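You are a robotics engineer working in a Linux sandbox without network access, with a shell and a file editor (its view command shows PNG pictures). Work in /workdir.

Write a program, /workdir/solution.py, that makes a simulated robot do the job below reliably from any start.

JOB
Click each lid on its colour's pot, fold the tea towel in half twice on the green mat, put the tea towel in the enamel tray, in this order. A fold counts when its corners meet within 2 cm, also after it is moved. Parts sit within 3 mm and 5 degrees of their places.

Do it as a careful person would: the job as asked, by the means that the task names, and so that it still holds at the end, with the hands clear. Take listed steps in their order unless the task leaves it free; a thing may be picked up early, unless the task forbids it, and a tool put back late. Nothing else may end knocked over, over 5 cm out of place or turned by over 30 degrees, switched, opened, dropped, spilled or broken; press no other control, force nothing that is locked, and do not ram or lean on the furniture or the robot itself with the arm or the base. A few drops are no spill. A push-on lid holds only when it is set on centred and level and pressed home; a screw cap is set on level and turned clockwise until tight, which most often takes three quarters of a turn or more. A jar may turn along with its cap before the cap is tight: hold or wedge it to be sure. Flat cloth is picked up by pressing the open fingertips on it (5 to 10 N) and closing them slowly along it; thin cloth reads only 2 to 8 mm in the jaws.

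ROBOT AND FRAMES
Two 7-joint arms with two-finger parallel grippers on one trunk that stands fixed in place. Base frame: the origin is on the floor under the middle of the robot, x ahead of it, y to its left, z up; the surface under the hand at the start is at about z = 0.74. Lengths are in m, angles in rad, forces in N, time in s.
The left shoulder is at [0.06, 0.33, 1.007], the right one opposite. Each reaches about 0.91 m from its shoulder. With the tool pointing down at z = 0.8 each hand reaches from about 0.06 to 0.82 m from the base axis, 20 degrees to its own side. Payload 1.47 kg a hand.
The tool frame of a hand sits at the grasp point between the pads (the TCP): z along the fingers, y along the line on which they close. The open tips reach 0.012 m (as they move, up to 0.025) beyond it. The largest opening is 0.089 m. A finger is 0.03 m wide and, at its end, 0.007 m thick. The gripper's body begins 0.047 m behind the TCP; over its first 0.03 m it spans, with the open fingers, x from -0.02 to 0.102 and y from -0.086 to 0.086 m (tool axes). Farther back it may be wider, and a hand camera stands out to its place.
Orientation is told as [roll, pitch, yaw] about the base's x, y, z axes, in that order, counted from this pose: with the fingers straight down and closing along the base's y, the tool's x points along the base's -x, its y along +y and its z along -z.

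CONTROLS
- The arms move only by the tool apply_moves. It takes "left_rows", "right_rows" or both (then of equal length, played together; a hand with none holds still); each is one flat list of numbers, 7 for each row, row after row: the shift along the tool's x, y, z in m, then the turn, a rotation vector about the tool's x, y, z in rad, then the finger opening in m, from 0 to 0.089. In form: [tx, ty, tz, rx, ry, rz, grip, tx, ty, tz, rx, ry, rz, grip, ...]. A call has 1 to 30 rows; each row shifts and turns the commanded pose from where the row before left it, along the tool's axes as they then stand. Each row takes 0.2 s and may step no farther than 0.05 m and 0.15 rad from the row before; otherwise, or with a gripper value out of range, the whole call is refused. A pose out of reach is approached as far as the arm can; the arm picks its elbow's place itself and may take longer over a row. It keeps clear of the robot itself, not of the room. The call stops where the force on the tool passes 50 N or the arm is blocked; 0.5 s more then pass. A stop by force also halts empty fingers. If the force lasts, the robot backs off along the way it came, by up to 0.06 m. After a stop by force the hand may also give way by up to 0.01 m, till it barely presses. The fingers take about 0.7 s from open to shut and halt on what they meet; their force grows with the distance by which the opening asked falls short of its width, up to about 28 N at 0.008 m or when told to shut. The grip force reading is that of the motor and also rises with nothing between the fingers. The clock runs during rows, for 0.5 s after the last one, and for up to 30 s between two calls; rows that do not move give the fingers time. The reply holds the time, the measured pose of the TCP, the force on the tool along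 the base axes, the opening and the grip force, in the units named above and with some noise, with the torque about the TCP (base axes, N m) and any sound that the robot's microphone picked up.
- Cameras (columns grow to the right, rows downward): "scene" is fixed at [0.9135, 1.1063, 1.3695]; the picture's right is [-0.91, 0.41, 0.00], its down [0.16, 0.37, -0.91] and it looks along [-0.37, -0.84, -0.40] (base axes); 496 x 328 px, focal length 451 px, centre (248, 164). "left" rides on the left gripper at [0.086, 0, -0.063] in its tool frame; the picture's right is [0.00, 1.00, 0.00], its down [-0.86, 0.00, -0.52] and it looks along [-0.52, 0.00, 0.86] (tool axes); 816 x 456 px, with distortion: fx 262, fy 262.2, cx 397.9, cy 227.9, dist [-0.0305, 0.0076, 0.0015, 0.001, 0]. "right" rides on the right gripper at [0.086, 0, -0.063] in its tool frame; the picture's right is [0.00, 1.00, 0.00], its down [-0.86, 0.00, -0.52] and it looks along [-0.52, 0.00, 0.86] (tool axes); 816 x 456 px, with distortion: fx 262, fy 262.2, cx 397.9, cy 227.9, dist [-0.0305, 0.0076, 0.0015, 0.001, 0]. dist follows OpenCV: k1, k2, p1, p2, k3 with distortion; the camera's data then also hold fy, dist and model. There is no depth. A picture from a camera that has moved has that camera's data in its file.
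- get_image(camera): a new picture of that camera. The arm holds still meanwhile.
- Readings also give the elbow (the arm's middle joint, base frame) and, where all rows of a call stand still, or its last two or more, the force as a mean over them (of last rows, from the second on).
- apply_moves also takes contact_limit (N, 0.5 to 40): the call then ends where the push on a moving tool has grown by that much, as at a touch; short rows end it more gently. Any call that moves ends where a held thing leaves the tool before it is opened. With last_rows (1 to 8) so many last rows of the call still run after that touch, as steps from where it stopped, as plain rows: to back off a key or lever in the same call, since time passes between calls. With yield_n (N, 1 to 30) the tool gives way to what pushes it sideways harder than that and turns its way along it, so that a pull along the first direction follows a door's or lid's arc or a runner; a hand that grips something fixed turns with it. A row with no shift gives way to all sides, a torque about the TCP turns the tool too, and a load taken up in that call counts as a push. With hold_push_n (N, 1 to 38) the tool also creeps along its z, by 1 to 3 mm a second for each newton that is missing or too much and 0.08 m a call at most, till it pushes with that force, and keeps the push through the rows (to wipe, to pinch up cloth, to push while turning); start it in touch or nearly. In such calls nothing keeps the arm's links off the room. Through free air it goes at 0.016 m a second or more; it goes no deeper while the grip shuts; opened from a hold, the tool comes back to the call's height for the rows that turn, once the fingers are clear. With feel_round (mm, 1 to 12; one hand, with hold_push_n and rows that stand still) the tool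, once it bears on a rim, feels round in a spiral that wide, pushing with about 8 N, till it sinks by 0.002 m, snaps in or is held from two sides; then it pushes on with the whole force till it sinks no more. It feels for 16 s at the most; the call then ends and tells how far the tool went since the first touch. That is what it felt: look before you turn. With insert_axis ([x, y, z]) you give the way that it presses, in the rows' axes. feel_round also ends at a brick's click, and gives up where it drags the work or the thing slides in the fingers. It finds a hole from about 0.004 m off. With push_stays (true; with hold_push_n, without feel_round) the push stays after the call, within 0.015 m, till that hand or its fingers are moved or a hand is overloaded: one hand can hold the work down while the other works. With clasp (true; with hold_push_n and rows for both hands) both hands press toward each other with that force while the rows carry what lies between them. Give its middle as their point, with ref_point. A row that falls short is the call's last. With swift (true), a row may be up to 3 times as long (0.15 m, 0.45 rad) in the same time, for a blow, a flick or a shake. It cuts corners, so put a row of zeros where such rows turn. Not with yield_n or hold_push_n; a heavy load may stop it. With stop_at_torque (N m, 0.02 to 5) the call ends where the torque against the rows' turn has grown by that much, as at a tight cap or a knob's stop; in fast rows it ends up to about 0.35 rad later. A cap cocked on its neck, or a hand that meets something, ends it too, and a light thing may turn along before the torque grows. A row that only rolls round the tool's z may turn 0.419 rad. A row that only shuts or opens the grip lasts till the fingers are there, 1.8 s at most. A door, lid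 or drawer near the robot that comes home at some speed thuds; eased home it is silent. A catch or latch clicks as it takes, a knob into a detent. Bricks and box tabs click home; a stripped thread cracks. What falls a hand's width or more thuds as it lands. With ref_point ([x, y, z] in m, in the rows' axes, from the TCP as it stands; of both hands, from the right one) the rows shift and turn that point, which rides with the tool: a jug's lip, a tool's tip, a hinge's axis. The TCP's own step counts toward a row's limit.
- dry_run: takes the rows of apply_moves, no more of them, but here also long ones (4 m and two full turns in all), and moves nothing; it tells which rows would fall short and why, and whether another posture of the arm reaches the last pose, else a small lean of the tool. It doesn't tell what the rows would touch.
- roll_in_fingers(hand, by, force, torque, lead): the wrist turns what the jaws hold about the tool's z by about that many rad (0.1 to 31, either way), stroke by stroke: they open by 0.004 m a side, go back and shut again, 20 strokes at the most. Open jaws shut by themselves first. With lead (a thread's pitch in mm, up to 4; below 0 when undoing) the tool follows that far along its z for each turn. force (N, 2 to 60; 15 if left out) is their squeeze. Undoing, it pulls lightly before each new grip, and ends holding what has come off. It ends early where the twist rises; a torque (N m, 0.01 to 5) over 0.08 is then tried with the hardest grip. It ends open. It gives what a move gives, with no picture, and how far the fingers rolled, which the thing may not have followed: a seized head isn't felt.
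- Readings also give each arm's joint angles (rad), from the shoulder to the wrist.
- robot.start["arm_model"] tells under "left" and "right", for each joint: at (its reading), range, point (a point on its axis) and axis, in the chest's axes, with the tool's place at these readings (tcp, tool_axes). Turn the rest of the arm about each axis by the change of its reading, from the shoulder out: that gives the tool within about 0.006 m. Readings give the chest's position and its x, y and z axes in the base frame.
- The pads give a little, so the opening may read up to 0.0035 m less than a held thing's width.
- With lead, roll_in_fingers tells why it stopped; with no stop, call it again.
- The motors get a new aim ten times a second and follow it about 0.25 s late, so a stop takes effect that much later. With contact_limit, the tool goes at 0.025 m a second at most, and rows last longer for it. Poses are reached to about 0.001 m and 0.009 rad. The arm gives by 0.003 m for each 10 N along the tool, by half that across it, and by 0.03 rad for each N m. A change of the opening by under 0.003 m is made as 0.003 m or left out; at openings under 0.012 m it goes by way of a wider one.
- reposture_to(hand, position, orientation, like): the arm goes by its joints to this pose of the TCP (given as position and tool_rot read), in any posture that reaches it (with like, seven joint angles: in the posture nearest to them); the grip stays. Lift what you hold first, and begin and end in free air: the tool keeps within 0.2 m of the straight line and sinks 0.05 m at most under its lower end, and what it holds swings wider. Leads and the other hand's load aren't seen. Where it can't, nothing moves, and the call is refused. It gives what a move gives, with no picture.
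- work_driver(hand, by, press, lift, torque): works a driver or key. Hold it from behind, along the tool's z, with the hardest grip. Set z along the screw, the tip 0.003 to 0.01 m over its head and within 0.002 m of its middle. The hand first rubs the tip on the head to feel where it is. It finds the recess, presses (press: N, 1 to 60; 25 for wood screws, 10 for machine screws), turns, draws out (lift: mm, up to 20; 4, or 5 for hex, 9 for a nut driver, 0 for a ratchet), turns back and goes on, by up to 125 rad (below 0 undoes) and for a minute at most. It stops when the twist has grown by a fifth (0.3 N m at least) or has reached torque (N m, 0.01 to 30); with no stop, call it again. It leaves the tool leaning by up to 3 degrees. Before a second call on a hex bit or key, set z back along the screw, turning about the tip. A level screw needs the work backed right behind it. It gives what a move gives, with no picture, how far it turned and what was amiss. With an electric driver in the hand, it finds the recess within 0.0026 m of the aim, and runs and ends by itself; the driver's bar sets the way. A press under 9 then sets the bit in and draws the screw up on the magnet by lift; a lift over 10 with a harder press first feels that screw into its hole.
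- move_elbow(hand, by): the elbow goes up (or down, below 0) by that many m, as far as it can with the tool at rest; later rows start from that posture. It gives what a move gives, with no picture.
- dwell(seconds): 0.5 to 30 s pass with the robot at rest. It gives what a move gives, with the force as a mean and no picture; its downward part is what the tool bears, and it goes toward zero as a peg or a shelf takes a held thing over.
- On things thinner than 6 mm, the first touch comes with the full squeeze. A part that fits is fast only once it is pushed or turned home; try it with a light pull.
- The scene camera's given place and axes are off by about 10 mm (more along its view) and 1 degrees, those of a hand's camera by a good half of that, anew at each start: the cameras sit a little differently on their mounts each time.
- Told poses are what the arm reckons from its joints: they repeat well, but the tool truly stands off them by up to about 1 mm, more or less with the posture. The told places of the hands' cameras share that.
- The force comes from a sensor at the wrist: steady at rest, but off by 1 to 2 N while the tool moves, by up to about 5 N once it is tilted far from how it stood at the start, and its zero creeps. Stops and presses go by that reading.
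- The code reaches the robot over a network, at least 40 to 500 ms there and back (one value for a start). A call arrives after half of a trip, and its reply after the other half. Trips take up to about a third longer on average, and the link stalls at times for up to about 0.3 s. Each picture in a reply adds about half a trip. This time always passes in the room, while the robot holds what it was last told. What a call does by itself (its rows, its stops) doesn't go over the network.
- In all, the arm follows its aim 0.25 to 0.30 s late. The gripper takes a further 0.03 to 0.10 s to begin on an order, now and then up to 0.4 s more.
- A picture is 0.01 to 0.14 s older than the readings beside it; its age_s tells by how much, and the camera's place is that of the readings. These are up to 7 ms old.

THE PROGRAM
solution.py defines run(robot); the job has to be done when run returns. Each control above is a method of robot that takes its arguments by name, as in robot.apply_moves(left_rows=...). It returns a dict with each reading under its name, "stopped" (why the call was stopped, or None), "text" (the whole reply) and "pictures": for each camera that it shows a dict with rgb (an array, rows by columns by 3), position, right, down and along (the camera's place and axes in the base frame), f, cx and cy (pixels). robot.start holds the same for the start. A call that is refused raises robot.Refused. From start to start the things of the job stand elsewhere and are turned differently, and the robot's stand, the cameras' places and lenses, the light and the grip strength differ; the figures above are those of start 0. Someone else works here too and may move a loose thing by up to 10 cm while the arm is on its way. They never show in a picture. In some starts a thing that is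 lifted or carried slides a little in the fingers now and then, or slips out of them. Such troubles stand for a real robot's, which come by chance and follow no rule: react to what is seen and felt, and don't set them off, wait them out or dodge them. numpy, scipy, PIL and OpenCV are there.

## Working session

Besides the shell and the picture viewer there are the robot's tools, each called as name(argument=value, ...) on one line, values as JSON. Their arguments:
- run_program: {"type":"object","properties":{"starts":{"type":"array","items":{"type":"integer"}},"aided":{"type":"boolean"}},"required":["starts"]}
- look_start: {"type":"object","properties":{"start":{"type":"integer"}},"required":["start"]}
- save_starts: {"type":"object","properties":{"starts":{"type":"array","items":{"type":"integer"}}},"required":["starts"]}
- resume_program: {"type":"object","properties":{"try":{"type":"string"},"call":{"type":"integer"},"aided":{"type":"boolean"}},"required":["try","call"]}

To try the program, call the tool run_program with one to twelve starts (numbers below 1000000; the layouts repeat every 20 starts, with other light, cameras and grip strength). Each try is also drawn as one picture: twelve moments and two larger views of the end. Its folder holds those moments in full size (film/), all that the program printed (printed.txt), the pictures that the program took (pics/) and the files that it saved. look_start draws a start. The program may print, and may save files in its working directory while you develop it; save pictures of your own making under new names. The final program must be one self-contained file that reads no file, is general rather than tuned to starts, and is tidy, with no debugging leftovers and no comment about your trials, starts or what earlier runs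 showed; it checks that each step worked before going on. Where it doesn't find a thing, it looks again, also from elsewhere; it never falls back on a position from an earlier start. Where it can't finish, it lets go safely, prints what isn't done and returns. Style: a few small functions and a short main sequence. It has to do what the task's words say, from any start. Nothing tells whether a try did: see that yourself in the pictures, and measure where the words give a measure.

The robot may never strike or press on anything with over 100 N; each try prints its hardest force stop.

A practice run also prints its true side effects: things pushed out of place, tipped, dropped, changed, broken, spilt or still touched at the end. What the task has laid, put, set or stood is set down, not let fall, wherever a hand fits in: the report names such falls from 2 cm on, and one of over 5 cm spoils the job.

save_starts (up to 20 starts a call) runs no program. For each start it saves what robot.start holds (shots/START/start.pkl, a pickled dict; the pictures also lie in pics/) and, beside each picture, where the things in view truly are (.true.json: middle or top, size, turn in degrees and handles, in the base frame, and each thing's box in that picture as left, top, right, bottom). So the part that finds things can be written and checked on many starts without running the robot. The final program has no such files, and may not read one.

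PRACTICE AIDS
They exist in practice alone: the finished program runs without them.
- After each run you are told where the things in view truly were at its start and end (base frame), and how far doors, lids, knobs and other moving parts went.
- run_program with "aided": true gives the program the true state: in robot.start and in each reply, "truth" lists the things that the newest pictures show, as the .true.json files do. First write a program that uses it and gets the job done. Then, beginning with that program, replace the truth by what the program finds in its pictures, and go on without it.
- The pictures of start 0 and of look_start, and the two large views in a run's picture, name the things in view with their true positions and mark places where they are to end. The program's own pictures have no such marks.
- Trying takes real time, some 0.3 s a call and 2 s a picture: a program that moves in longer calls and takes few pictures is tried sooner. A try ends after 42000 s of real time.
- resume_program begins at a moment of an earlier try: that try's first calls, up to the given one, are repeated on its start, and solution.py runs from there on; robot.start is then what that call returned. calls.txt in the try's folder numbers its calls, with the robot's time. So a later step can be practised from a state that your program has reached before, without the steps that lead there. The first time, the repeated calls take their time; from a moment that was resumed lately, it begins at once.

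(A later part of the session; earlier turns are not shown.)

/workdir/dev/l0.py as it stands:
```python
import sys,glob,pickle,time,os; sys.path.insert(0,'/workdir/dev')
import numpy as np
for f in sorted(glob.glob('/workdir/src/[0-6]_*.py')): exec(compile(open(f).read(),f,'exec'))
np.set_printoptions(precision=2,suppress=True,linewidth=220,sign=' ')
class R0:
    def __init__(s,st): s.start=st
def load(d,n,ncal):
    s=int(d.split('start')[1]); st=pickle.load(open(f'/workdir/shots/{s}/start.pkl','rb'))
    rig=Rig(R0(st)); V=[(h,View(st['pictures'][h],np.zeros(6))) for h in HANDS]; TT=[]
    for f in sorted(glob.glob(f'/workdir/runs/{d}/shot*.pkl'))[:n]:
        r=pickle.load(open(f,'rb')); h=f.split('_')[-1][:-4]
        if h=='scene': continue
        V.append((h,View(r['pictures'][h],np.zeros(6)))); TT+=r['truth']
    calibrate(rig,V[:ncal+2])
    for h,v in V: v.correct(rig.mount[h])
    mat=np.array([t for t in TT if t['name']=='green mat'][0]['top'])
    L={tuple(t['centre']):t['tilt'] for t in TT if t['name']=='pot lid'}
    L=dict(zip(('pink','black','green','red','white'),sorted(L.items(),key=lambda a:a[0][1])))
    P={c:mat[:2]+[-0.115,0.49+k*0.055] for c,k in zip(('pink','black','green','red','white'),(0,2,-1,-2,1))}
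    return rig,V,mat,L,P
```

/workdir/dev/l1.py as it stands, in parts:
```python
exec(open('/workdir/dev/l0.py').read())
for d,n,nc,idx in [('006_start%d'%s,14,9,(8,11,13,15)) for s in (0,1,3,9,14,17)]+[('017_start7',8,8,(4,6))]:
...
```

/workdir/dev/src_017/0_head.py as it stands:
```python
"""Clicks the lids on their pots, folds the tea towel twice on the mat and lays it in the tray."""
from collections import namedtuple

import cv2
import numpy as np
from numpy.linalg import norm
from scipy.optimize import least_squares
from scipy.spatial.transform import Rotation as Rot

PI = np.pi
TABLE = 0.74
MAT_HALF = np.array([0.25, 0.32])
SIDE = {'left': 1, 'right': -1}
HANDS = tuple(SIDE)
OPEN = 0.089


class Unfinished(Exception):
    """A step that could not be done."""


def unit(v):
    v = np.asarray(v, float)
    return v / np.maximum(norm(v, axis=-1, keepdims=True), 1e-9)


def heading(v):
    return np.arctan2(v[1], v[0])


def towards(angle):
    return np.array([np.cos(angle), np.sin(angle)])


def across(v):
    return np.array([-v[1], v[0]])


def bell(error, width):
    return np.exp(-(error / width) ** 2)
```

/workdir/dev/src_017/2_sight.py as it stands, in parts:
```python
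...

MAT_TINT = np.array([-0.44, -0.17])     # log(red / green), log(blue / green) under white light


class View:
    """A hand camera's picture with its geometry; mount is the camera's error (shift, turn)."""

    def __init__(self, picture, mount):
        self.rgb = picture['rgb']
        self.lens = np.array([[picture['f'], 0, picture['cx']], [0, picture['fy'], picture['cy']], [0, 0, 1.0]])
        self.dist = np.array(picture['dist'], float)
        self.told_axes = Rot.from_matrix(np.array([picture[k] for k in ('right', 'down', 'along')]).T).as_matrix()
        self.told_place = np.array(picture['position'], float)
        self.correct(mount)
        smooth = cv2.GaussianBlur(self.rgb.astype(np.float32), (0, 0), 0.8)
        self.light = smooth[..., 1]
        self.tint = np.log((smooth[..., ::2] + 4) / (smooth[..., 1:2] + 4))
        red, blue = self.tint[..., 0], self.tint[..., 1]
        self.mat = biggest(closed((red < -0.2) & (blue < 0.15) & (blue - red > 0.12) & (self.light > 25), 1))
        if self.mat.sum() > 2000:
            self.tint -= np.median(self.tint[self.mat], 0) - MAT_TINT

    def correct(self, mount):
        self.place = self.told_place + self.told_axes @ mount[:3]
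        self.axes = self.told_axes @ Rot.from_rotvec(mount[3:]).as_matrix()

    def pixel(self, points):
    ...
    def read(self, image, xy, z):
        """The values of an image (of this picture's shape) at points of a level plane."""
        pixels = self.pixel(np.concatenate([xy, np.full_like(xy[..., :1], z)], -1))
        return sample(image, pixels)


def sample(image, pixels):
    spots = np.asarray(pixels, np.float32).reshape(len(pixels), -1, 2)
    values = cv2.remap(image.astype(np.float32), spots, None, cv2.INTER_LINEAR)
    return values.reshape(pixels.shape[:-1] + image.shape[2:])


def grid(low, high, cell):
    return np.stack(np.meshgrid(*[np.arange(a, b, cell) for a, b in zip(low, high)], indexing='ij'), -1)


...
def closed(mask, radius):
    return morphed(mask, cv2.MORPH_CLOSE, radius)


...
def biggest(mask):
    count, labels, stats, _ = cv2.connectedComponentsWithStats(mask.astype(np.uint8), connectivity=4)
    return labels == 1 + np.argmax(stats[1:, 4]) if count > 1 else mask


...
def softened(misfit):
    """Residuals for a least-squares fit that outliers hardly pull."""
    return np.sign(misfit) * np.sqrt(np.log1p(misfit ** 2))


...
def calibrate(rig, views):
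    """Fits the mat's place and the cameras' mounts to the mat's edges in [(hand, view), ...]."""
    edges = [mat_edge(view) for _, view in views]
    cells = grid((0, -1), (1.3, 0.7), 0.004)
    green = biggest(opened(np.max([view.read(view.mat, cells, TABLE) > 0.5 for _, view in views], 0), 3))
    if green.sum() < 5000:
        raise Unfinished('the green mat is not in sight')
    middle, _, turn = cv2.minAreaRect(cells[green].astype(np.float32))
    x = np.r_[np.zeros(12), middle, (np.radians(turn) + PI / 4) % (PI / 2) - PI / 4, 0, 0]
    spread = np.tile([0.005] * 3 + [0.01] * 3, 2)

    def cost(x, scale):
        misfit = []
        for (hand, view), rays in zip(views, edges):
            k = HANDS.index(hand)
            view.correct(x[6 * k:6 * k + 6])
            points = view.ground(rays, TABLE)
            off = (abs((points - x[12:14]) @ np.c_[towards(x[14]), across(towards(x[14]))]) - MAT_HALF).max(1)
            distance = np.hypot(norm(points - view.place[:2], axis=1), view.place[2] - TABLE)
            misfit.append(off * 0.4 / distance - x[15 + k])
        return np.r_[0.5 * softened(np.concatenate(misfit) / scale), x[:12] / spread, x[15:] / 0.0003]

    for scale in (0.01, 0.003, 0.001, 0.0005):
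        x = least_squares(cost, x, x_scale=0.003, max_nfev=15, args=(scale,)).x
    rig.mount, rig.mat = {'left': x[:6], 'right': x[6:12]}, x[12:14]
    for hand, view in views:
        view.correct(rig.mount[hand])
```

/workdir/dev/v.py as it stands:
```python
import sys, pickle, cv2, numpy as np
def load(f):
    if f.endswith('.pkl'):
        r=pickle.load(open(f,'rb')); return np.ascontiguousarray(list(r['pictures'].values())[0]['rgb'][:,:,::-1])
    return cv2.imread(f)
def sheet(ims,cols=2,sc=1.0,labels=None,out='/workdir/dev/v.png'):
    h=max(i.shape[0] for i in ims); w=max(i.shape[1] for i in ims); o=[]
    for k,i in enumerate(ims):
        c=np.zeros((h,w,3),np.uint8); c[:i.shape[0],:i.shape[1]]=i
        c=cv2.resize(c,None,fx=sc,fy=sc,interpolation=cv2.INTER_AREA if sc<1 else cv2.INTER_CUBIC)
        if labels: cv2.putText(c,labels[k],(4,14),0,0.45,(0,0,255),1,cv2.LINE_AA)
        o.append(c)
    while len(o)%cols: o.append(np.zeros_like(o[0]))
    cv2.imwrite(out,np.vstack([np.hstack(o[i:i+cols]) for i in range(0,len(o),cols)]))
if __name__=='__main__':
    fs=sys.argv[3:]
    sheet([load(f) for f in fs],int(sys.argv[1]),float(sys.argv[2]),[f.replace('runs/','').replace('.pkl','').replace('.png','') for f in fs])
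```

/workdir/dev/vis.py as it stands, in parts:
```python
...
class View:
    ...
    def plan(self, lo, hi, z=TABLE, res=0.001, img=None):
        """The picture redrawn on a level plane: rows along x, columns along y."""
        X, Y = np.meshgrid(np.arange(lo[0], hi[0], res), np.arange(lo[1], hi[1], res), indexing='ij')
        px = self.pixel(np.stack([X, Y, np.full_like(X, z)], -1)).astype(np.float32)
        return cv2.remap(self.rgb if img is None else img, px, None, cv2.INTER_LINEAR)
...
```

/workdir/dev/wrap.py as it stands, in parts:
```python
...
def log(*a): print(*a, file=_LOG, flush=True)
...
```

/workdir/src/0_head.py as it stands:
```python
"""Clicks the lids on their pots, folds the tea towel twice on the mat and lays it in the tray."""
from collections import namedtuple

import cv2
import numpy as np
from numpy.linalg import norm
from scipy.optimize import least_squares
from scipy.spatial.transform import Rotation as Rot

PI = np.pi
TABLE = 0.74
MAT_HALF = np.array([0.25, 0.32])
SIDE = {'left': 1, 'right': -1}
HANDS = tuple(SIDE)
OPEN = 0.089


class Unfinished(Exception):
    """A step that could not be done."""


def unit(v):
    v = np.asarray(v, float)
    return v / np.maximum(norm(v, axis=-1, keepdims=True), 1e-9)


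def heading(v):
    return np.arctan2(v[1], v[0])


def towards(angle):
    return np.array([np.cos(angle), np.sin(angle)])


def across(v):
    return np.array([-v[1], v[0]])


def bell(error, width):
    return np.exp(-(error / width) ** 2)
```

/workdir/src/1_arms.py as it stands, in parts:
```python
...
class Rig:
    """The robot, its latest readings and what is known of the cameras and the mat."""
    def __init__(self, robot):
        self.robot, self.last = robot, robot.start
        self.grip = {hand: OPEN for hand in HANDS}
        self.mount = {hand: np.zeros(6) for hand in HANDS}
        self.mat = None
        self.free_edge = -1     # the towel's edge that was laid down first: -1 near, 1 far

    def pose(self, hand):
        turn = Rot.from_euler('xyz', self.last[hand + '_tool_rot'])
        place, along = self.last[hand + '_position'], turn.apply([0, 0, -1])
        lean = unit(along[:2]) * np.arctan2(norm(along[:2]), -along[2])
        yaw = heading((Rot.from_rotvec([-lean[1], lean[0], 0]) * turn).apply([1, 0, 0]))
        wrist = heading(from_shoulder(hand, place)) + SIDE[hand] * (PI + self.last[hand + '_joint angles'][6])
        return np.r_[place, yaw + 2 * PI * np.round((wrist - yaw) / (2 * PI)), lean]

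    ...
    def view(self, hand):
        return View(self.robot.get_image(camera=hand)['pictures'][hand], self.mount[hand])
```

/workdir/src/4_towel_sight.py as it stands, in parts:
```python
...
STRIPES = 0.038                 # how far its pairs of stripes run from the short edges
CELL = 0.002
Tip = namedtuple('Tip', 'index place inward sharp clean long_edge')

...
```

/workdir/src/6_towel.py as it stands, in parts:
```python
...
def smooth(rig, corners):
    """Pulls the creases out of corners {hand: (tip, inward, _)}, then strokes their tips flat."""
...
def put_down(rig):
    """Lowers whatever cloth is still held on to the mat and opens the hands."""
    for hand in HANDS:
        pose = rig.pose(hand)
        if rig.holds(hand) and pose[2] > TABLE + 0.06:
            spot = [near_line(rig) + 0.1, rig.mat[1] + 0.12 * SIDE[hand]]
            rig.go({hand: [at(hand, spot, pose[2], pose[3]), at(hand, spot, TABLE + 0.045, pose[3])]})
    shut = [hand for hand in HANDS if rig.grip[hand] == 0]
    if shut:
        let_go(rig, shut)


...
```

```bash
cd /workdir; cp -r src dev/src_058; python3 - <<'E'
import re
p='src/2_sight.py'; s=open(p).read()
s=s.replace('''    """A hand camera's picture with its geometry; mount is the camera's error (shift, turn)."""

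    def __init__(self, picture, mount):''','''    """A hand camera's picture and geometry; mount (shift, turn) and cast are the camera's errors."""

    def __init__(self, picture, mount, cast):''')
s=s.replace('''        self.tint = np.log((smooth[..., ::2] + 4) / (smooth[..., 1:2] + 4))
        red, blue = self.tint[..., 0], self.tint[..., 1]
        self.mat = biggest(closed((red < -0.2) & (blue < 0.15) & (blue - red > 0.12) & (self.light > 25), 1))
        if self.mat.sum() > 2000:
            self.tint -= np.median(self.tint[self.mat], 0) - MAT_TINT
''','''        self.tint = np.log((smooth[..., ::2] + 4) / (smooth[..., 1:2] + 4)) - cast
        red, blue = np.moveaxis(self.tint + cast, -1, 0)
        self.mat = biggest(closed((red < -0.2) & (blue < 0.15) & (blue - red > 0.12) & (self.light > 25), 1))
        self.mat_tints = (self.tint + cast)[self.mat]
''')
s=s.replace('''    for hand, view in views:
        view.correct(rig.mount[hand])
''','''    for hand in HANDS:
        rig.cast[hand] = np.median(np.concatenate([view.mat_tints for own, view in views if own == hand]), 0) - MAT_TINT
''')
s=s.replace('''"""Fits the mat's place and the cameras' mounts to the mat's edges in [(hand, view), ...]."""''','''"""Fits the mat's place and the cameras' errors to the mat as seen in [(hand, view), ...]."""''')
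open(p,'w').write(s)
p='src/1_arms.py'; s=open(p).read()
s=s.replace('''        self.mat = None
''','''        self.cast = {hand: np.zeros(2) for hand in HANDS}
        self.mat = None
''')
s=s.replace("['pictures'][hand], self.mount[hand])","['pictures'][hand], self.mount[hand], self.cast[hand])")
open(p,'w').write(s)
p='dev/l0.py'; s=open(p).read()
s=s.replace("rig=Rig(R0(st)); V=[(h,View(st['pictures'][h],np.zeros(6))) for h in HANDS]; TT=[]","rig=Rig(R0(st)); V=[(h,st['pictures'][h]) for h in HANDS]; TT=[]")
s=s.replace("V.append((h,View(r['pictures'][h],np.zeros(6))))","V.append((h,r['pictures'][h]))")
s=s.replace("""    calibrate(rig,V[:ncal+2])
    for h,v in V: v.correct(rig.mount[h])
""","""    cf=f'/tmp/cal_{d}_{ncal}.pkl'
    if os.path.exists(cf): rig.mount,rig.cast,rig.mat=pickle.load(open(cf,'rb'))
    else:
        calibrate(rig,[(h,View(p,np.zeros(6),0)) for h,p in V[:ncal+2]]); pickle.dump((rig.mount,rig.cast,rig.mat),open(cf,'wb'))
    V=[(h,View(p,rig.mount[h],rig.cast[h])) for h,p in V]
""")
open(p,'w').write(s)
E
cat > src/3_round_sight.py <<'E'
# ---------------------------------------------------------------- seeing the lids, the pots and the tray

TINTS = {'wood': (0.21, -0.31), 'mat': MAT_TINT, 'plain': (0, 0),
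         'pink': (0.35, 0.2), 'green': (-0.5, -0.47), 'red': (0.8, -0.03)}
COLOURS = 'red', 'green', 'pink', 'white', 'black'
Round = namedtuple('Round', 'radius height z')      # z: the usual height of its middle
LID, POT = Round(0.021, 0.016, 0.757), Round(0.0178, 0.028, 0.775)
PITCH = 0.055                                       # from pot to pot in the rack
TRAY_HALF, TRAY_FLOOR, TRAY_RIM = np.array([0.1175, 0.15]), 0.753, 0.774
RING = towards(np.arange(96) * PI / 48).T


def colour_masks(view):
    """For each of TINTS and COLOURS, the pixels that show it."""
    nearest = np.argmin([norm(view.tint - tint, axis=-1) for tint in TINTS.values()], 0)
    nearest[(view.light < 35) & (norm(view.tint, axis=-1) < 0.3)] = list(TINTS).index('plain')
    masks = {name: nearest == k for k, name in enumerate(TINTS)}
    return dict(masks, white=masks['plain'] & (view.light > 85), black=masks['plain'] & (view.light < 135))


def rims(pose, shape):
    """Points round both rims of a cylinder; its pose is [x, y, z, turn about x, turn about y]."""
    points = np.vstack([np.c_[RING * shape.radius, np.full(len(RING), side * shape.height / 2)] for side in (1, -1)])
    return Rot.from_rotvec([*pose[3:], 0]).apply(points) + pose[:3]


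def outline_reach(view, own, behind, points, span):
    """Directions in the picture, and how far along each the thing near these points reaches."""
    ways, pixels = RING[::2], view.pixel(points)
    edge = pixels[np.argmax(pixels @ ways.T, 0)]
    steps = np.arange(-span - 2.5, span + 2.6, 0.5)
    lines = edge[:, None] + steps[:, None] * ways[:, None]
    colours = sample(view.rgb, lines)
    change = norm(colours[:, 6:-4] - colours[:, 4:-6], axis=2)
    rating = change * sample(own, lines)[:, :-10] * sample(behind, lines)[:, 10:]
    best = rating.argmax(1)[:, None]
    weight = np.maximum(change - np.take_along_axis(change, best, 1) / 2, 0) * (abs(np.arange(change.shape[1]) - best) <= 3)
    reach = (edge * ways).sum(1) + weight @ steps[5:-5] / np.maximum(weight.sum(1), 1e-6)
    return ways[rating.max(1) > 5], reach[rating.max(1) > 5]


def fit_round(view, colour, shape, guess, spread):
    """The pose of a lid or pot near a guess, and the share of its outline that bears it out."""
    masks = colour_masks(view)
    own, behind = masks[colour], ~masks[colour] & ~masks['black']
    scaled = np.zeros(5)
    for span, scale in ((0.01, 2), (0.005, 1), (0.002, 0.5)):
        span = np.ceil(span * view.lens[0, 0] / norm(view.place - guess[:3]))
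        ways, reach = outline_reach(view, own, behind, rims(guess + scaled * spread, shape), span)

        def misfit(x):
            return (view.pixel(rims(guess + x * spread, shape)) @ ways.T).max(0) - reach

        scaled = least_squares(lambda x: np.r_[softened(misfit(x) / scale), x], scaled, max_nfev=20).x
    return guess + scaled * spread, np.sum(abs(misfit(scaled)) < 1) / 48
E
cat > dev/l2.py <<'E'
exec(open('/workdir/dev/l0.py').read())
rng=np.random.default_rng(0)
for d in ['006_start%d'%s for s in (0,1,3,9,14,17)]:
    rig,V,mat,L,P=load(d,14,9); print(d); t0=time.time()
    for h,v in V[11:16]:
        c=min(L,key=lambda c:norm(np.array(L[c][0][:2])-v.place[:2])); tr=np.array(L[c][0])
        g=np.r_[tr[:2]+rng.normal(0,0.003,2),LID.z,0,0]
        x,q=fit_round(v,c,LID,g,np.array([0.02,0.02,0.004,0,0]))
        o='  %5s t%2d'%(c,L[c][1])+str((x[:3]-tr)*1e3)+' q%.2f'%q
        c=min(P,key=lambda c:norm(P[c]-v.place[:2]-[0,0.02])); g=np.r_[P[c]+rng.normal(0,0.003,2),POT.z,0,0]
        x,q=fit_round(v,c,POT,g,np.array([0.02,0.02,0.0,0,0]))
        print(o.ljust(50),'pot %5s'%c,(x[:3]-[*P[c],POT.z])*1e3,'q%.2f'%q)
print(time.time()-t0)
E
python3 dev/l2.py
```

```text
006_start0
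  black t 0[-1.99 -1.14 -1.34] q1.00               pot green [-1.75 -1.03  0.  ] q0.48
  white t 0[-2.1  -0.41 -0.19] q1.00               pot black [10.12 -0.67  0.  ] q0.15
   pink t 0[-2.42 -0.94 -0.55] q1.00               pot   red [-2.25 -2.21  0.  ] q0.56
  green t 0[-2.33 -0.57 -1.32] q0.88               pot  pink [-3.69 -0.48  0.  ] q0.58
    red t 0[-2.44 -0.87 -1.51] q1.00               pot white [-3.63  0.73  0.  ] q0.60
006_start1
  black t 0[-1.    0.54  1.2 ] q1.00               pot green [-0.25 -0.28  0.  ] q0.52
  white t20[-0.5  -1.38  4.01] q0.83               pot black [ 3.3  -3.55  0.  ] q0.12
   pink t18[-0.69 -0.63  2.25] q0.85               pot   red [ 0.42 -1.27  0.  ] q0.58
  green t 0[-1.1   0.14  0.83] q0.85               pot  pink [-0.93  0.33  0.  ] q0.81
    red t 0[-1.03 -0.62  0.71] q0.98               pot white [-0.94  0.96  0.  ] q0.83
006_start3
  black t 0[ 1.62 -1.84  0.17] q1.00               pot green [ 2.4  -1.78  0.  ] q0.58
  white t18[ 0.81 -2.35  2.22] q0.79               pot black [-0.31  1.39  0.  ] q0.10
   pink t21[ 1.68 -2.31  1.34] q0.81               pot   red [ 3.15 -2.46  0.  ] q0.58
  green t 0[ 1.7  -1.11 -0.23] q1.00               pot  pink [ 1.   -0.99  0.  ] q0.54
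    red t 0[ 1.72 -1.25 -0.37] q1.00               pot white [ 1.09  0.25  0.  ] q0.54
006_start9
  black t 0[-0.75 -1.83 -0.95] q0.96               pot green [-0.71 -1.83  0.  ] q0.54
  white t 0[-0.6  -1.33  0.04] q1.00               pot black [-2.55  0.44  0.  ] q0.46
   pink t17[-0.73 -2.56 -1.33] q0.96               pot   red [-0.01 -2.71  0.  ] q0.50
  green t 0[-0.58 -0.81 -1.99] q1.00               pot  pink [-1.92 -1.02  0.  ] q0.58
    red t 0[-0.61 -1.17 -1.87] q1.00               pot white [-1.88  0.05  0.  ] q0.56
006_start14
  black t 0[ 0.73 -0.07  0.18] q1.00               pot green [ 1.15 -0.19  0.  ] q0.48
  white t 0[ 0.17  0.4   0.56] q1.00               pot black [-1.65  2.68  0.  ] q0.19
   pink t 0[ 0.34  0.35  0.28] q1.00               pot   red [ 0.69 -1.24  0.  ] q0.56
  green t 0[ 0.51  0.72 -0.59] q1.00               pot  pink [-0.38  0.19  0.  ] q0.71
    red t 0[ 0.19  0.23 -0.27] q1.00               pot white [-0.74  1.27  0.  ] q0.65
006_start17
  black t 0[-2.    1.63 -0.96] q0.98               pot green [-2.    0.55  0.  ] q0.56
  white t19[-1.39  0.5   2.43] q0.81               pot black [-2.14  1.86  0.  ] q0.00
   pink t 0[-1.96  1.33 -0.73] q0.96               pot   red [-1.87 -0.35  0.  ] q0.56
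  green t 0[-1.91  1.25 -1.2 ] q1.00               pot  pink [-3.11  1.15  0.  ] q0.58
    red t 0[-2.02  0.84 -1.33] q1.00               pot white [-3.29  2.11  0.  ] q0.69
0.850609302520752
```

```bash
cd /workdir; cat > dev/l3.py <<'E'
exec(open('/workdir/dev/l0.py').read())
from v import sheet
PAL={'wood':(60,110,160),'mat':(90,110,40),'pink':(220,150,255),'green':(0,220,0),'red':(0,0,255),'white':(255,255,255),'black':(0,0,0)}
def paint(v):
    m=colour_masks(v); o=np.zeros_like(v.rgb)
    for k,c in PAL.items(): o[m[k]]=c
    o[m['white']&m['black']]=128
    return o
ims=[]
for d in ['006_start%d'%s for s in (0,3,17)]:
    rig,V,mat,L,P=load(d,14,9)
    for i in (12,13):
        v=V[i][1]; im=np.ascontiguousarray(v.rgb[::,:,::-1]); big=cv2.resize(im,None,fx=2,fy=2,interpolation=cv2.INTER_CUBIC)
        for c in P:
            for p in v.pixel(rims(np.r_[P[c],POT.z,0,0],POT))[::3]:
                if np.isfinite(p).all(): cv2.circle(big,tuple(np.round(p*2+0.5).astype(int).tolist()),1,(255,255,0),-1)
        ims+=[big[:560,340:900],cv2.resize(paint(v),None,fx=2,fy=2,interpolation=0)[:560,340:900]]
sheet(ims,4,0.75)
E
python3 dev/l3.py
```

```text
(no output)
```

View /workdir/dev/v.png

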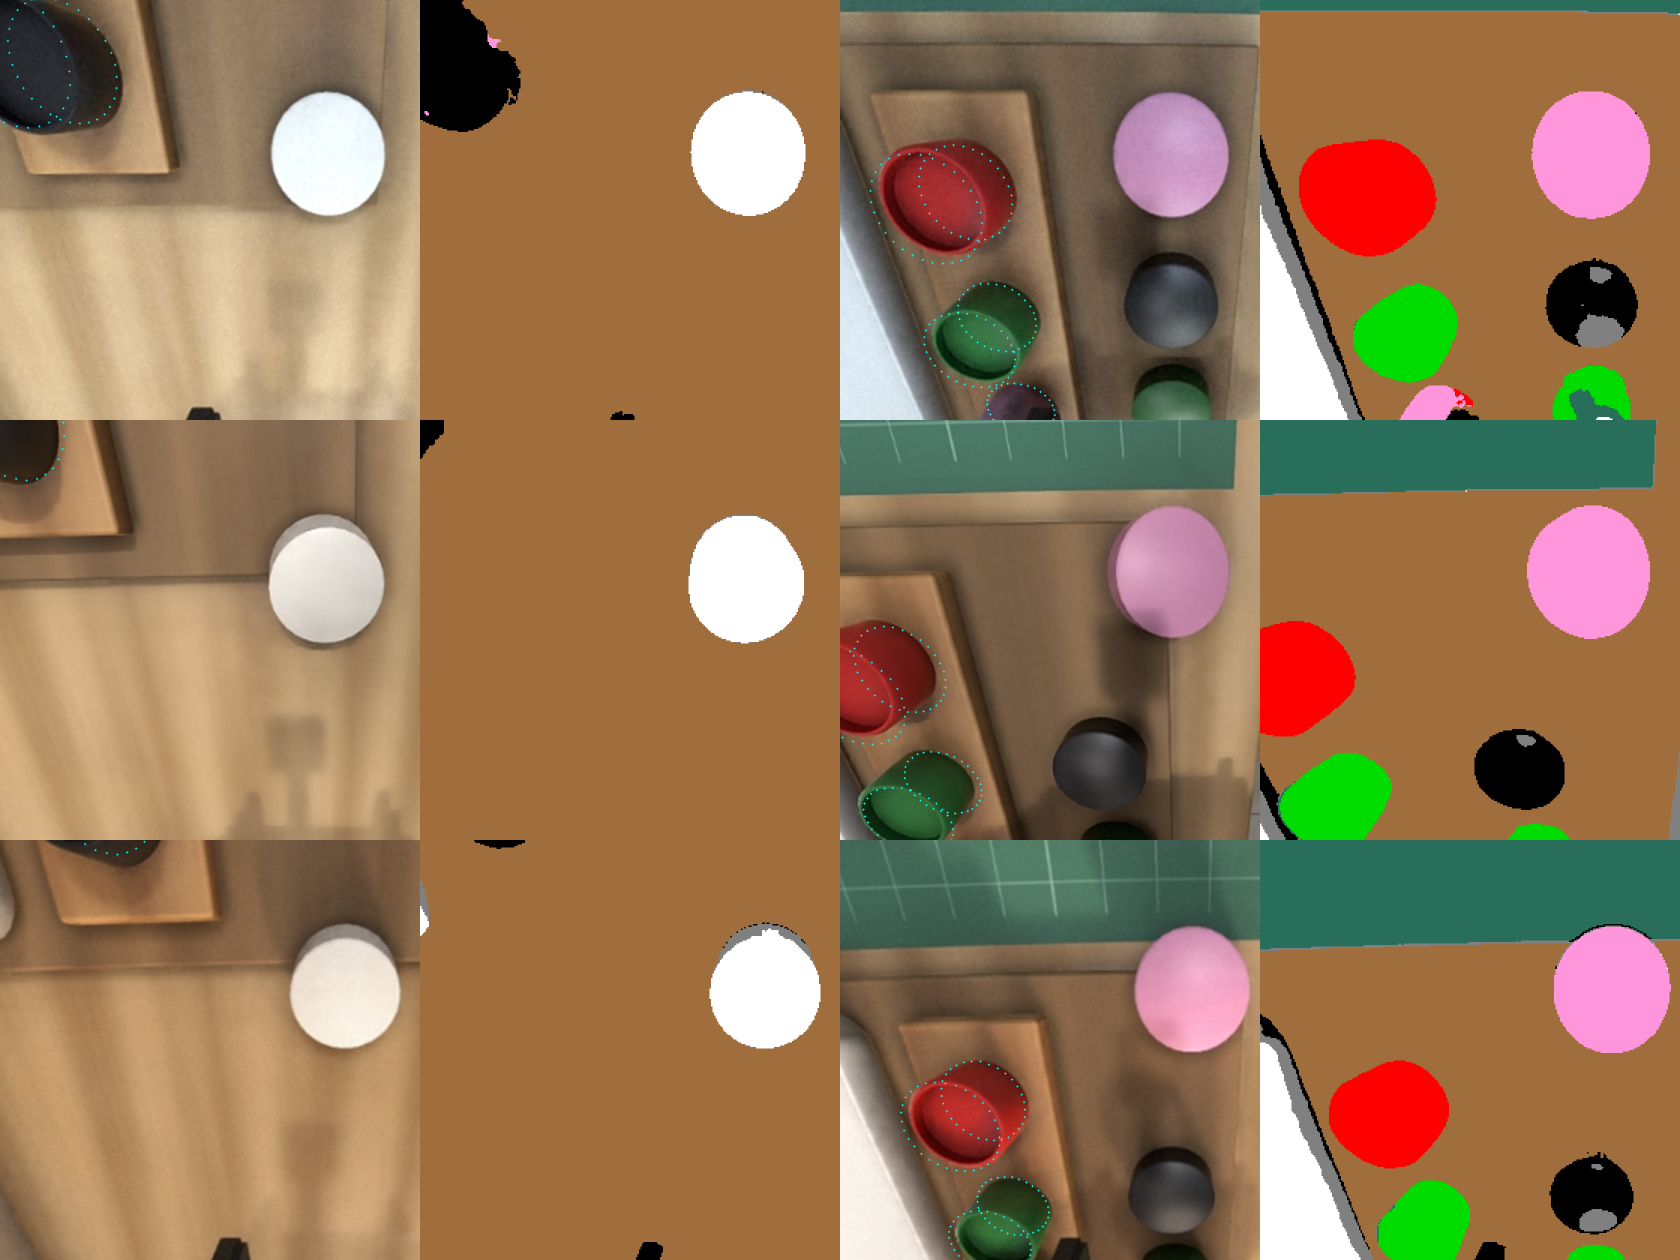

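```bash
cd /workdir; python3 - <<'E'
p='src/3_round_sight.py'; s=open(p).read()
s=s.replace("""Round = namedtuple('Round', 'radius height z')      # z: the usual height of its middle
LID, POT = Round(0.021, 0.016, 0.757), Round(0.0178, 0.028, 0.775)""","""Round = namedtuple('Round', 'top foot height z')    # two radii, its height and the usual z of its middle
LID, POT = Round(0.021, 0.021, 0.016, 0.757), Round(0.0165, 0.018, 0.028, 0.775)""")
s=s.replace("""    points = np.vstack([np.c_[RING * shape.radius, np.full(len(RING), side * shape.height / 2)] for side in (1, -1)])
""","""    points = np.c_[np.r_[RING * shape.top, RING * shape.foot], np.repeat([0.5, -0.5], len(RING)) * shape.height]
""")
open(p,'w').write(s)
E
cat > dev/l4.py <<'E'
exec(open('/workdir/dev/l0.py').read())
K=dict(zip(('pink','black','green','red','white'),(0,2,-1,-2,1)))
obs=[]
for d in ['006_start%d'%s for s in (0,1,3,9,14,17)]:
    rig,V,mat,L,P=load(d,14,9); off=[]
    for h,v in V[11:16]:
        c=min(L,key=lambda c:norm(np.array(L[c][0][:2])-v.place[:2])); tr=np.array(L[c][0])
        if L[c][1]==0: off.append(fit_round(v,c,LID,np.r_[tr,0,0],np.array([0.02,0.02,0.004,0,0]))[0][:3]-tr)
    off=np.median(off,0)
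    for h,v in V[11:16]:
        c=min(P,key=lambda c:norm(P[c]-v.place[:2]-[0,0.02]))
        g=np.r_[np.r_[P[c],POT.z]+off,0,0]; m=colour_masks(v)
        x,q=fit_round(v,c,POT,g,np.array([0.02,0.02,0.0,0,0])); print(d,c,(x-g)[:2]*1e3,'%.2f'%q)
        w,r=outline_reach(v,m[c],~m[c]&~m['black'],rims(x,POT),4); obs.append((v,g,K[c],w,r))
def cost(p):
    sh=Round(p[0],p[1],p[2],0)
    return np.concatenate([softened(((v.pixel(rims(g+[p[4],p[5]*k+p[6],0.014-p[2]/2+p[3],0,0],sh))@w.T).max(0)-r)/0.5) for v,g,k,w,r in obs]+[[p[3]/0.0001]])
r=least_squares(cost,[0.0165,0.018,0.028,0,0,0,0],x_scale=0.001); print(r.x*1e3)
E
python3 dev/l4.py
```

```text
006_start0 green [ 1.37 -0.12] 0.52
006_start0 black [ 1.35  2.97] 0.21
006_start0 red [ 0.97 -1.14] 0.71
006_start0 pink [ 0.96  0.62] 0.79
006_start0 white [ 1.16  1.7 ] 0.50
006_start1 green [ 0.81 -0.41] 0.54
006_start1 black [ 3.88 -4.07] 0.10
006_start1 red [ 1.3  -1.67] 0.52
006_start1 pink [ 0.84  0.1 ] 0.71
006_start1 white [ 0.83  0.86] 0.67
006_start3 green [ 1.11 -0.75] 0.71
006_start3 black [-1.15  3.69] 0.10
006_start3 red [ 1.87 -1.19] 0.56
006_start3 pink [ 0.96  0.58] 0.77
006_start3 white [ 1.31  1.44] 0.60
006_start9 green [ 0.74 -0.58] 0.50
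006_start9 black [ 0.55  1.4 ] 0.42
006_start9 red [ 1.66 -1.08] 0.71
006_start9 pink [ 0.95  0.29] 0.83
006_start9 white [ 1.04  1.33] 0.75
006_start14 green [ 0.44 -1.73] 0.54
006_start14 black [-0.97  3.3 ] 0.17
006_start14 red [ 0.61 -1.57] 0.67
006_start14 pink [ 0.59  0.34] 0.77
006_start14 white [ 0.42  1.3 ] 0.75
006_start17 green [ 0.64 -0.65] 0.52
006_start17 black [ 0.  0.] 0.00
006_start17 red [ 0.91 -1.27] 0.67
006_start17 pink [ 0.95 -0.08] 0.73
006_start17 white [ 0.8   0.89] 0.73
[17.42 17.78 25.27 -0.04 -0.3   1.01  0.1 ]
```

```bash
cd /workdir; python3 - <<'E'
p='src/3_round_sight.py'; s=open(p).read()
s=s.replace("""Round = namedtuple('Round', 'top foot height z')    # two radii, its height and the usual z of its middle
LID, POT = Round(0.021, 0.021, 0.016, 0.757), Round(0.0165, 0.018, 0.028, 0.775)
PITCH = 0.055 ""","""Round = namedtuple('Round', 'radius height z')      # z: the usual height of its middle
LID, POT = Round(0.021, 0.016, 0.757), Round(0.0175, 0.026, 0.776)
PITCH = 0.056 """)
s=s.replace("""np.c_[np.r_[RING * shape.top, RING * shape.foot], np.repeat""","""np.c_[np.r_[RING, RING] * shape.radius, np.repeat""")
s+='''

def spot_scores(plans, shape):
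    """For each colour and cell, how well a round thing of this shape explains the plans of all views."""
    radius = norm(grid((-0.036, -0.036), (0.037, 0.037), CELL), axis=-1)
    inside, around = radius < shape.radius - 0.003, abs(radius - shape.radius - 0.01) < 0.004
    kernel = inside / inside.sum() - 1.3 * around / around.sum()
    return {colour: np.min([cv2.filter2D(plan[colour], -1, kernel) for plan in plans], 0) for colour in COLOURS}


def find_set(views, middle):
    """Where the pots and the loose lids are around this point, each as {colour: xy}."""
    cells = grid(middle - [0.2, 0.36], middle + [0.25, 0.36], CELL)
    masks = [colour_masks(view) for view in views]
    pots, lids = [spot_scores([{colour: view.read(mask[colour], cells, shape.z) for colour in COLOURS}
                               for view, mask in zip(views, masks)], shape) for shape in (POT, LID)]
    any_pot = np.max(list(pots.values()), 0).clip(0)

    def rack(angle):
        slots = np.round(np.outer(np.arange(-2, 3), towards(angle)) * PITCH / CELL).astype(int)
        total = sum(np.roll(any_pot, -slot, (0, 1)) for slot in slots)
        return total.max(), np.unravel_index(total.argmax(), total.shape) + slots

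    score, slots = max(map(rack, np.arange(0, PI, 0.015)), key=lambda found: found[0])
    if score < 2:
        return {}, {}
    slots = tuple(slots.T)
    order = linear_sum_assignment([-pots[colour][slots] for colour in COLOURS])[1]
    loose = norm(cells[:, :, None] - cells[slots], axis=-1).min(-1) > 0.03
    lids = {colour: (score * loose).ravel() for colour, score in lids.items()}
    return (dict(zip(COLOURS, cells[slots][order])),
            {colour: cells.reshape(-1, 2)[score.argmax()] for colour, score in lids.items() if score.max() > 0.35})
'''
open(p,'w').write(s)
p='src/0_head.py'; s=open(p).read()
s=s.replace("from scipy.optimize import least_squares","from scipy.optimize import least_squares, linear_sum_assignment")
open(p,'w').write(s)
p='src/4_towel_sight.py'; s=open(p).read()
s=s.replace("CELL = 0.002\n","")
open(p,'w').write(s)
p='src/2_sight.py'; s=open(p).read()
s=s.replace("under white light\n","under white light\nCELL = 0.002                            # the grain of plans drawn from pictures\n")
open(p,'w').write(s)
p='dev/l0.py'; s=open(p).read(); s=s.replace("k*0.055","k*0.056"); open(p,'w').write(s)
E
cat > dev/l5.py <<'E'
exec(open('/workdir/dev/l0.py').read())
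for d,n,nc,idx in [('017_start%d'%s,8,8,(6,8)) for s in (0,1,7,9,14,17)]+[('017_start%d'%s,8,8,(4,6)) for s in (0,7)]+[('006_start3',14,9,(8,10))]:
    rig,V,mat,L,P=load(d,n,nc); t0=time.time()
    pots,lids=find_set([V[i][1] for i in idx],mat[:2]+[-0.15,0.49])
    print(d,idx,'%.1fs'%(time.time()-t0),'pots',[(c[0],np.round((pots[c]-P[c])*1e3).astype(int).tolist()) for c in pots],'\n     lids',[(c[0],np.round((lids[c]-L[c][0][:2])*1e3).astype(int).tolist()) for c in lids])
E
python3 dev/l5.py; ls runs/005_start0 | head -40 | tr '\n' ' '
```

```text
017_start0 (6, 8) 0.4s pots [('r', [-1, 0]), ('g', [-1, 0]), ('p', [-1, 0]), ('w', [-1, 0]), ('b', [-1, 0])] 
     lids [('r', [-3, -2]), ('g', [-5, -4]), ('p', [-1, -1]), ('w', [-4, 1]), ('b', [-1, -3])]
017_start1 (6, 8) 0.3s pots [('r', [-1, 4]), ('g', [-1, 4]), ('p', [-1, 4]), ('w', [-1, 4]), ('b', [-1, 4])] 
     lids [('r', [-5, -2]), ('g', [-5, -2]), ('p', [0, 5]), ('w', [-2, 1]), ('b', [-3, 0])]
017_start7 (6, 8) 0.3s pots [('r', [-3, 4]), ('g', [-1, 4]), ('p', [1, 4]), ('w', [3, 4]), ('b', [5, 4])] 
     lids [('r', [1, -4]), ('g', [1, -2]), ('p', [2, 5]), ('w', [-3, 5]), ('b', [1, -1])]
017_start9 (6, 8) 0.3s pots [('r', [-1, 0]), ('g', [-1, 0]), ('p', [-1, 0]), ('w', [-1, 0]), ('b', [-1, 0])] 
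     lids [('r', [-1, 0]), ('g', [1, -2]), ('p', [0, 3]), ('w', [-3, 1]), ('b', [-1, -3])]
017_start14 (6, 8) 0.3s pots [('r', [1, 4]), ('g', [1, 4]), ('p', [1, 4]), ('w', [1, 4]), ('b', [1, 4])] 
     lids [('r', [-1, 4]), ('g', [1, 2]), ('p', [-1, 1]), ('w', [-2, 7]), ('b', [-1, 1])]
017_start17 (6, 8) 0.3s pots [('r', [-1, 2]), ('g', [-1, 2]), ('p', [-1, 2]), ('w', [-1, 2]), ('b', [-1, 2])] 
     lids [('r', [-1, 2]), ('g', [-1, 0]), ('p', [-1, 3]), ('w', [-3, 0]), ('b', [-3, 2])]
017_start0 (4, 6) 0.3s pots [('r', [3, 4]), ('g', [3, 4]), ('p', [1, 4]), ('w', [-1, 4]), ('b', [-1, 4])] 
     lids [('r', [1, -2]), ('g', [-1, -6]), ('p', [-1, -1]), ('w', [-2, 3]), ('b', [-1, -1])]
017_start7 (4, 6) 0.3s pots [('r', [-3, 4]), ('g', [-1, 4]), ('p', [1, 4]), ('w', [3, 4]), ('b', [5, 4])] 
     lids [('r', [1, -8]), ('g', [1, -6]), ('p', [2, 5]), ('w', [5, 7]), ('b', [1, -3])]
006_start3 (8, 10) 0.3s pots [('r', [-1, 2]), ('g', [-1, 2]), ('p', [1, 2]), ('w', [3, 2]), ('b', [3, 2])] 
     lids [('r', [1, 0]), ('g', [1, -2]), ('p', [4, 0]), ('w', [3, -3]), ('b', [1, -3])]
calls.txt film film.png log.txt pics printed.txt shot01_right.pkl shot02_left.pkl shot03_right.pkl shot04_left.pkl shot05_right.pkl shot06_left.pkl shot07_left.pkl shot08_left.pkl shot09_left.pkl shot10_left.pkl shot11_left.pkl shot12_left.pkl shot13_left.pkl shot14_left.pkl shot15_left.pkl shot16_left.pkl shot17_left.pkl shot18_left.pkl shot19_left.pkl shot20_left.pkl shot21_left.pkl shot22_left.pkl solution.py 
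```

```bash
cd /workdir; sed -i 's/return total.max(), np.unravel_index(total.argmax(), total.shape) + slots/return total.max(), (slots + np.unravel_index(total.argmax(), total.shape)) % total.shape/' src/3_round_sight.py; cat > dev/l6.py <<'E'
exec(open('/workdir/dev/l0.py').read())
from v import sheet
ims=[]
for d in ['005_start%d'%s for s in (0,13,14,17)]:
    rig,V,mat,L,P=load(d,30,7); print(d,rig.mount['left']*1e3)
    for k,c in enumerate(L):
        if 10+3*k>=len(V): break
        v=V[10+3*k][1]
        tool=v.told_axes@np.array([[0,1,0],[-0.857,0,-0.516],[-0.516,0,0.857]])
        tcp=v.told_place-tool@[0.086,0,-0.063]
        g=np.r_[tcp+[0,0,-0.0175],0,0]
        x,q=fit_round(v,c,LID,g,np.array([0.004,0.004,0.003,0.3,0.3]))
        print('  %5s'%c,L[c][1],(x-g)[:3]*1e3,np.degrees(x[3:]),'%.2f'%q)
        big=cv2.resize(np.ascontiguousarray(v.rgb[:,:,::-1]),None,fx=2,fy=2,interpolation=cv2.INTER_CUBIC)
        for p in v.pixel(rims(x,LID))[::3]: cv2.circle(big,tuple(np.round(p*2+0.5).astype(int).tolist()),1,(255,255,0),-1)
        ims.append(big[400:800,600:1000])
sheet(ims,5,0.8)
E
python3 dev/l6.py
```

```text
005_start0 [ 3.08  0.09 -1.85 -3.7  17.89 -7.22]
   pink 0 [-0.66  1.14 -0.72] [-1.48 -0.43] 0.44
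  black 0 [-0.68  0.76 -0.95] [-0.46 -0.02] 0.71
  green 0 [-0.95  1.79 -0.64] [ 0.62  1.15] 0.46
    red 1 [-0.78 -0.11 -0.26] [-0.34  0.17] 0.73
  white 0 [-0.63 -0.34 -0.45] [-1.23 -0.24] 0.62
005_start13 [ -0.88  -2.41  -8.01 -10.06  10.1    3.49]
   pink 0 [ 0.87  0.91 -2.63] [-1.07  0.32] 0.40
  black 0 [ 0.95  2.53 -2.34] [-0.59  0.59] 0.56
  green 1 [ 0.77  0.69 -0.52] [ 3.42 -3.06] 0.29
    red 0 [ 0.78  0.76 -3.7 ] [ 1.3  -0.01] 0.42
  white 0 [ 1.06  2.19 -1.94] [ 0.07  0.67] 0.52
005_start14 [ 2.83 -3.14 -4.13 -6.83  3.22 -1.29]
   pink 0 [-1.39  0.29  2.02] [ 0.51 -0.16] 0.52
  black 14 [-1.61 -0.67  2.73] [-0.38  0.35] 0.75
  green 13 [-1.63 -0.68  0.73] [ 0.77  0.61] 0.35
    red 1 [-1.5  -0.05  2.54] [-1.18  0.52] 0.67
  white 0 [-1.46  0.21  3.12] [ 0.18  0.09] 0.62
005_start17 [-2.1   2.77 -2.3   2.97 -5.89 13.43]
   pink 0 [ 0.2   0.22 -2.25] [-0.94  0.86] 0.54
  black 0 [ 0.12  1.52 -2.43] [-0.43 -0.27] 0.67
  green 0 [ 0.03  1.24 -2.77] [-0.21  0.83] 0.50
    red 0 [ 0.13 -1.36 -2.53] [-0.48 -0.12] 0.67
```

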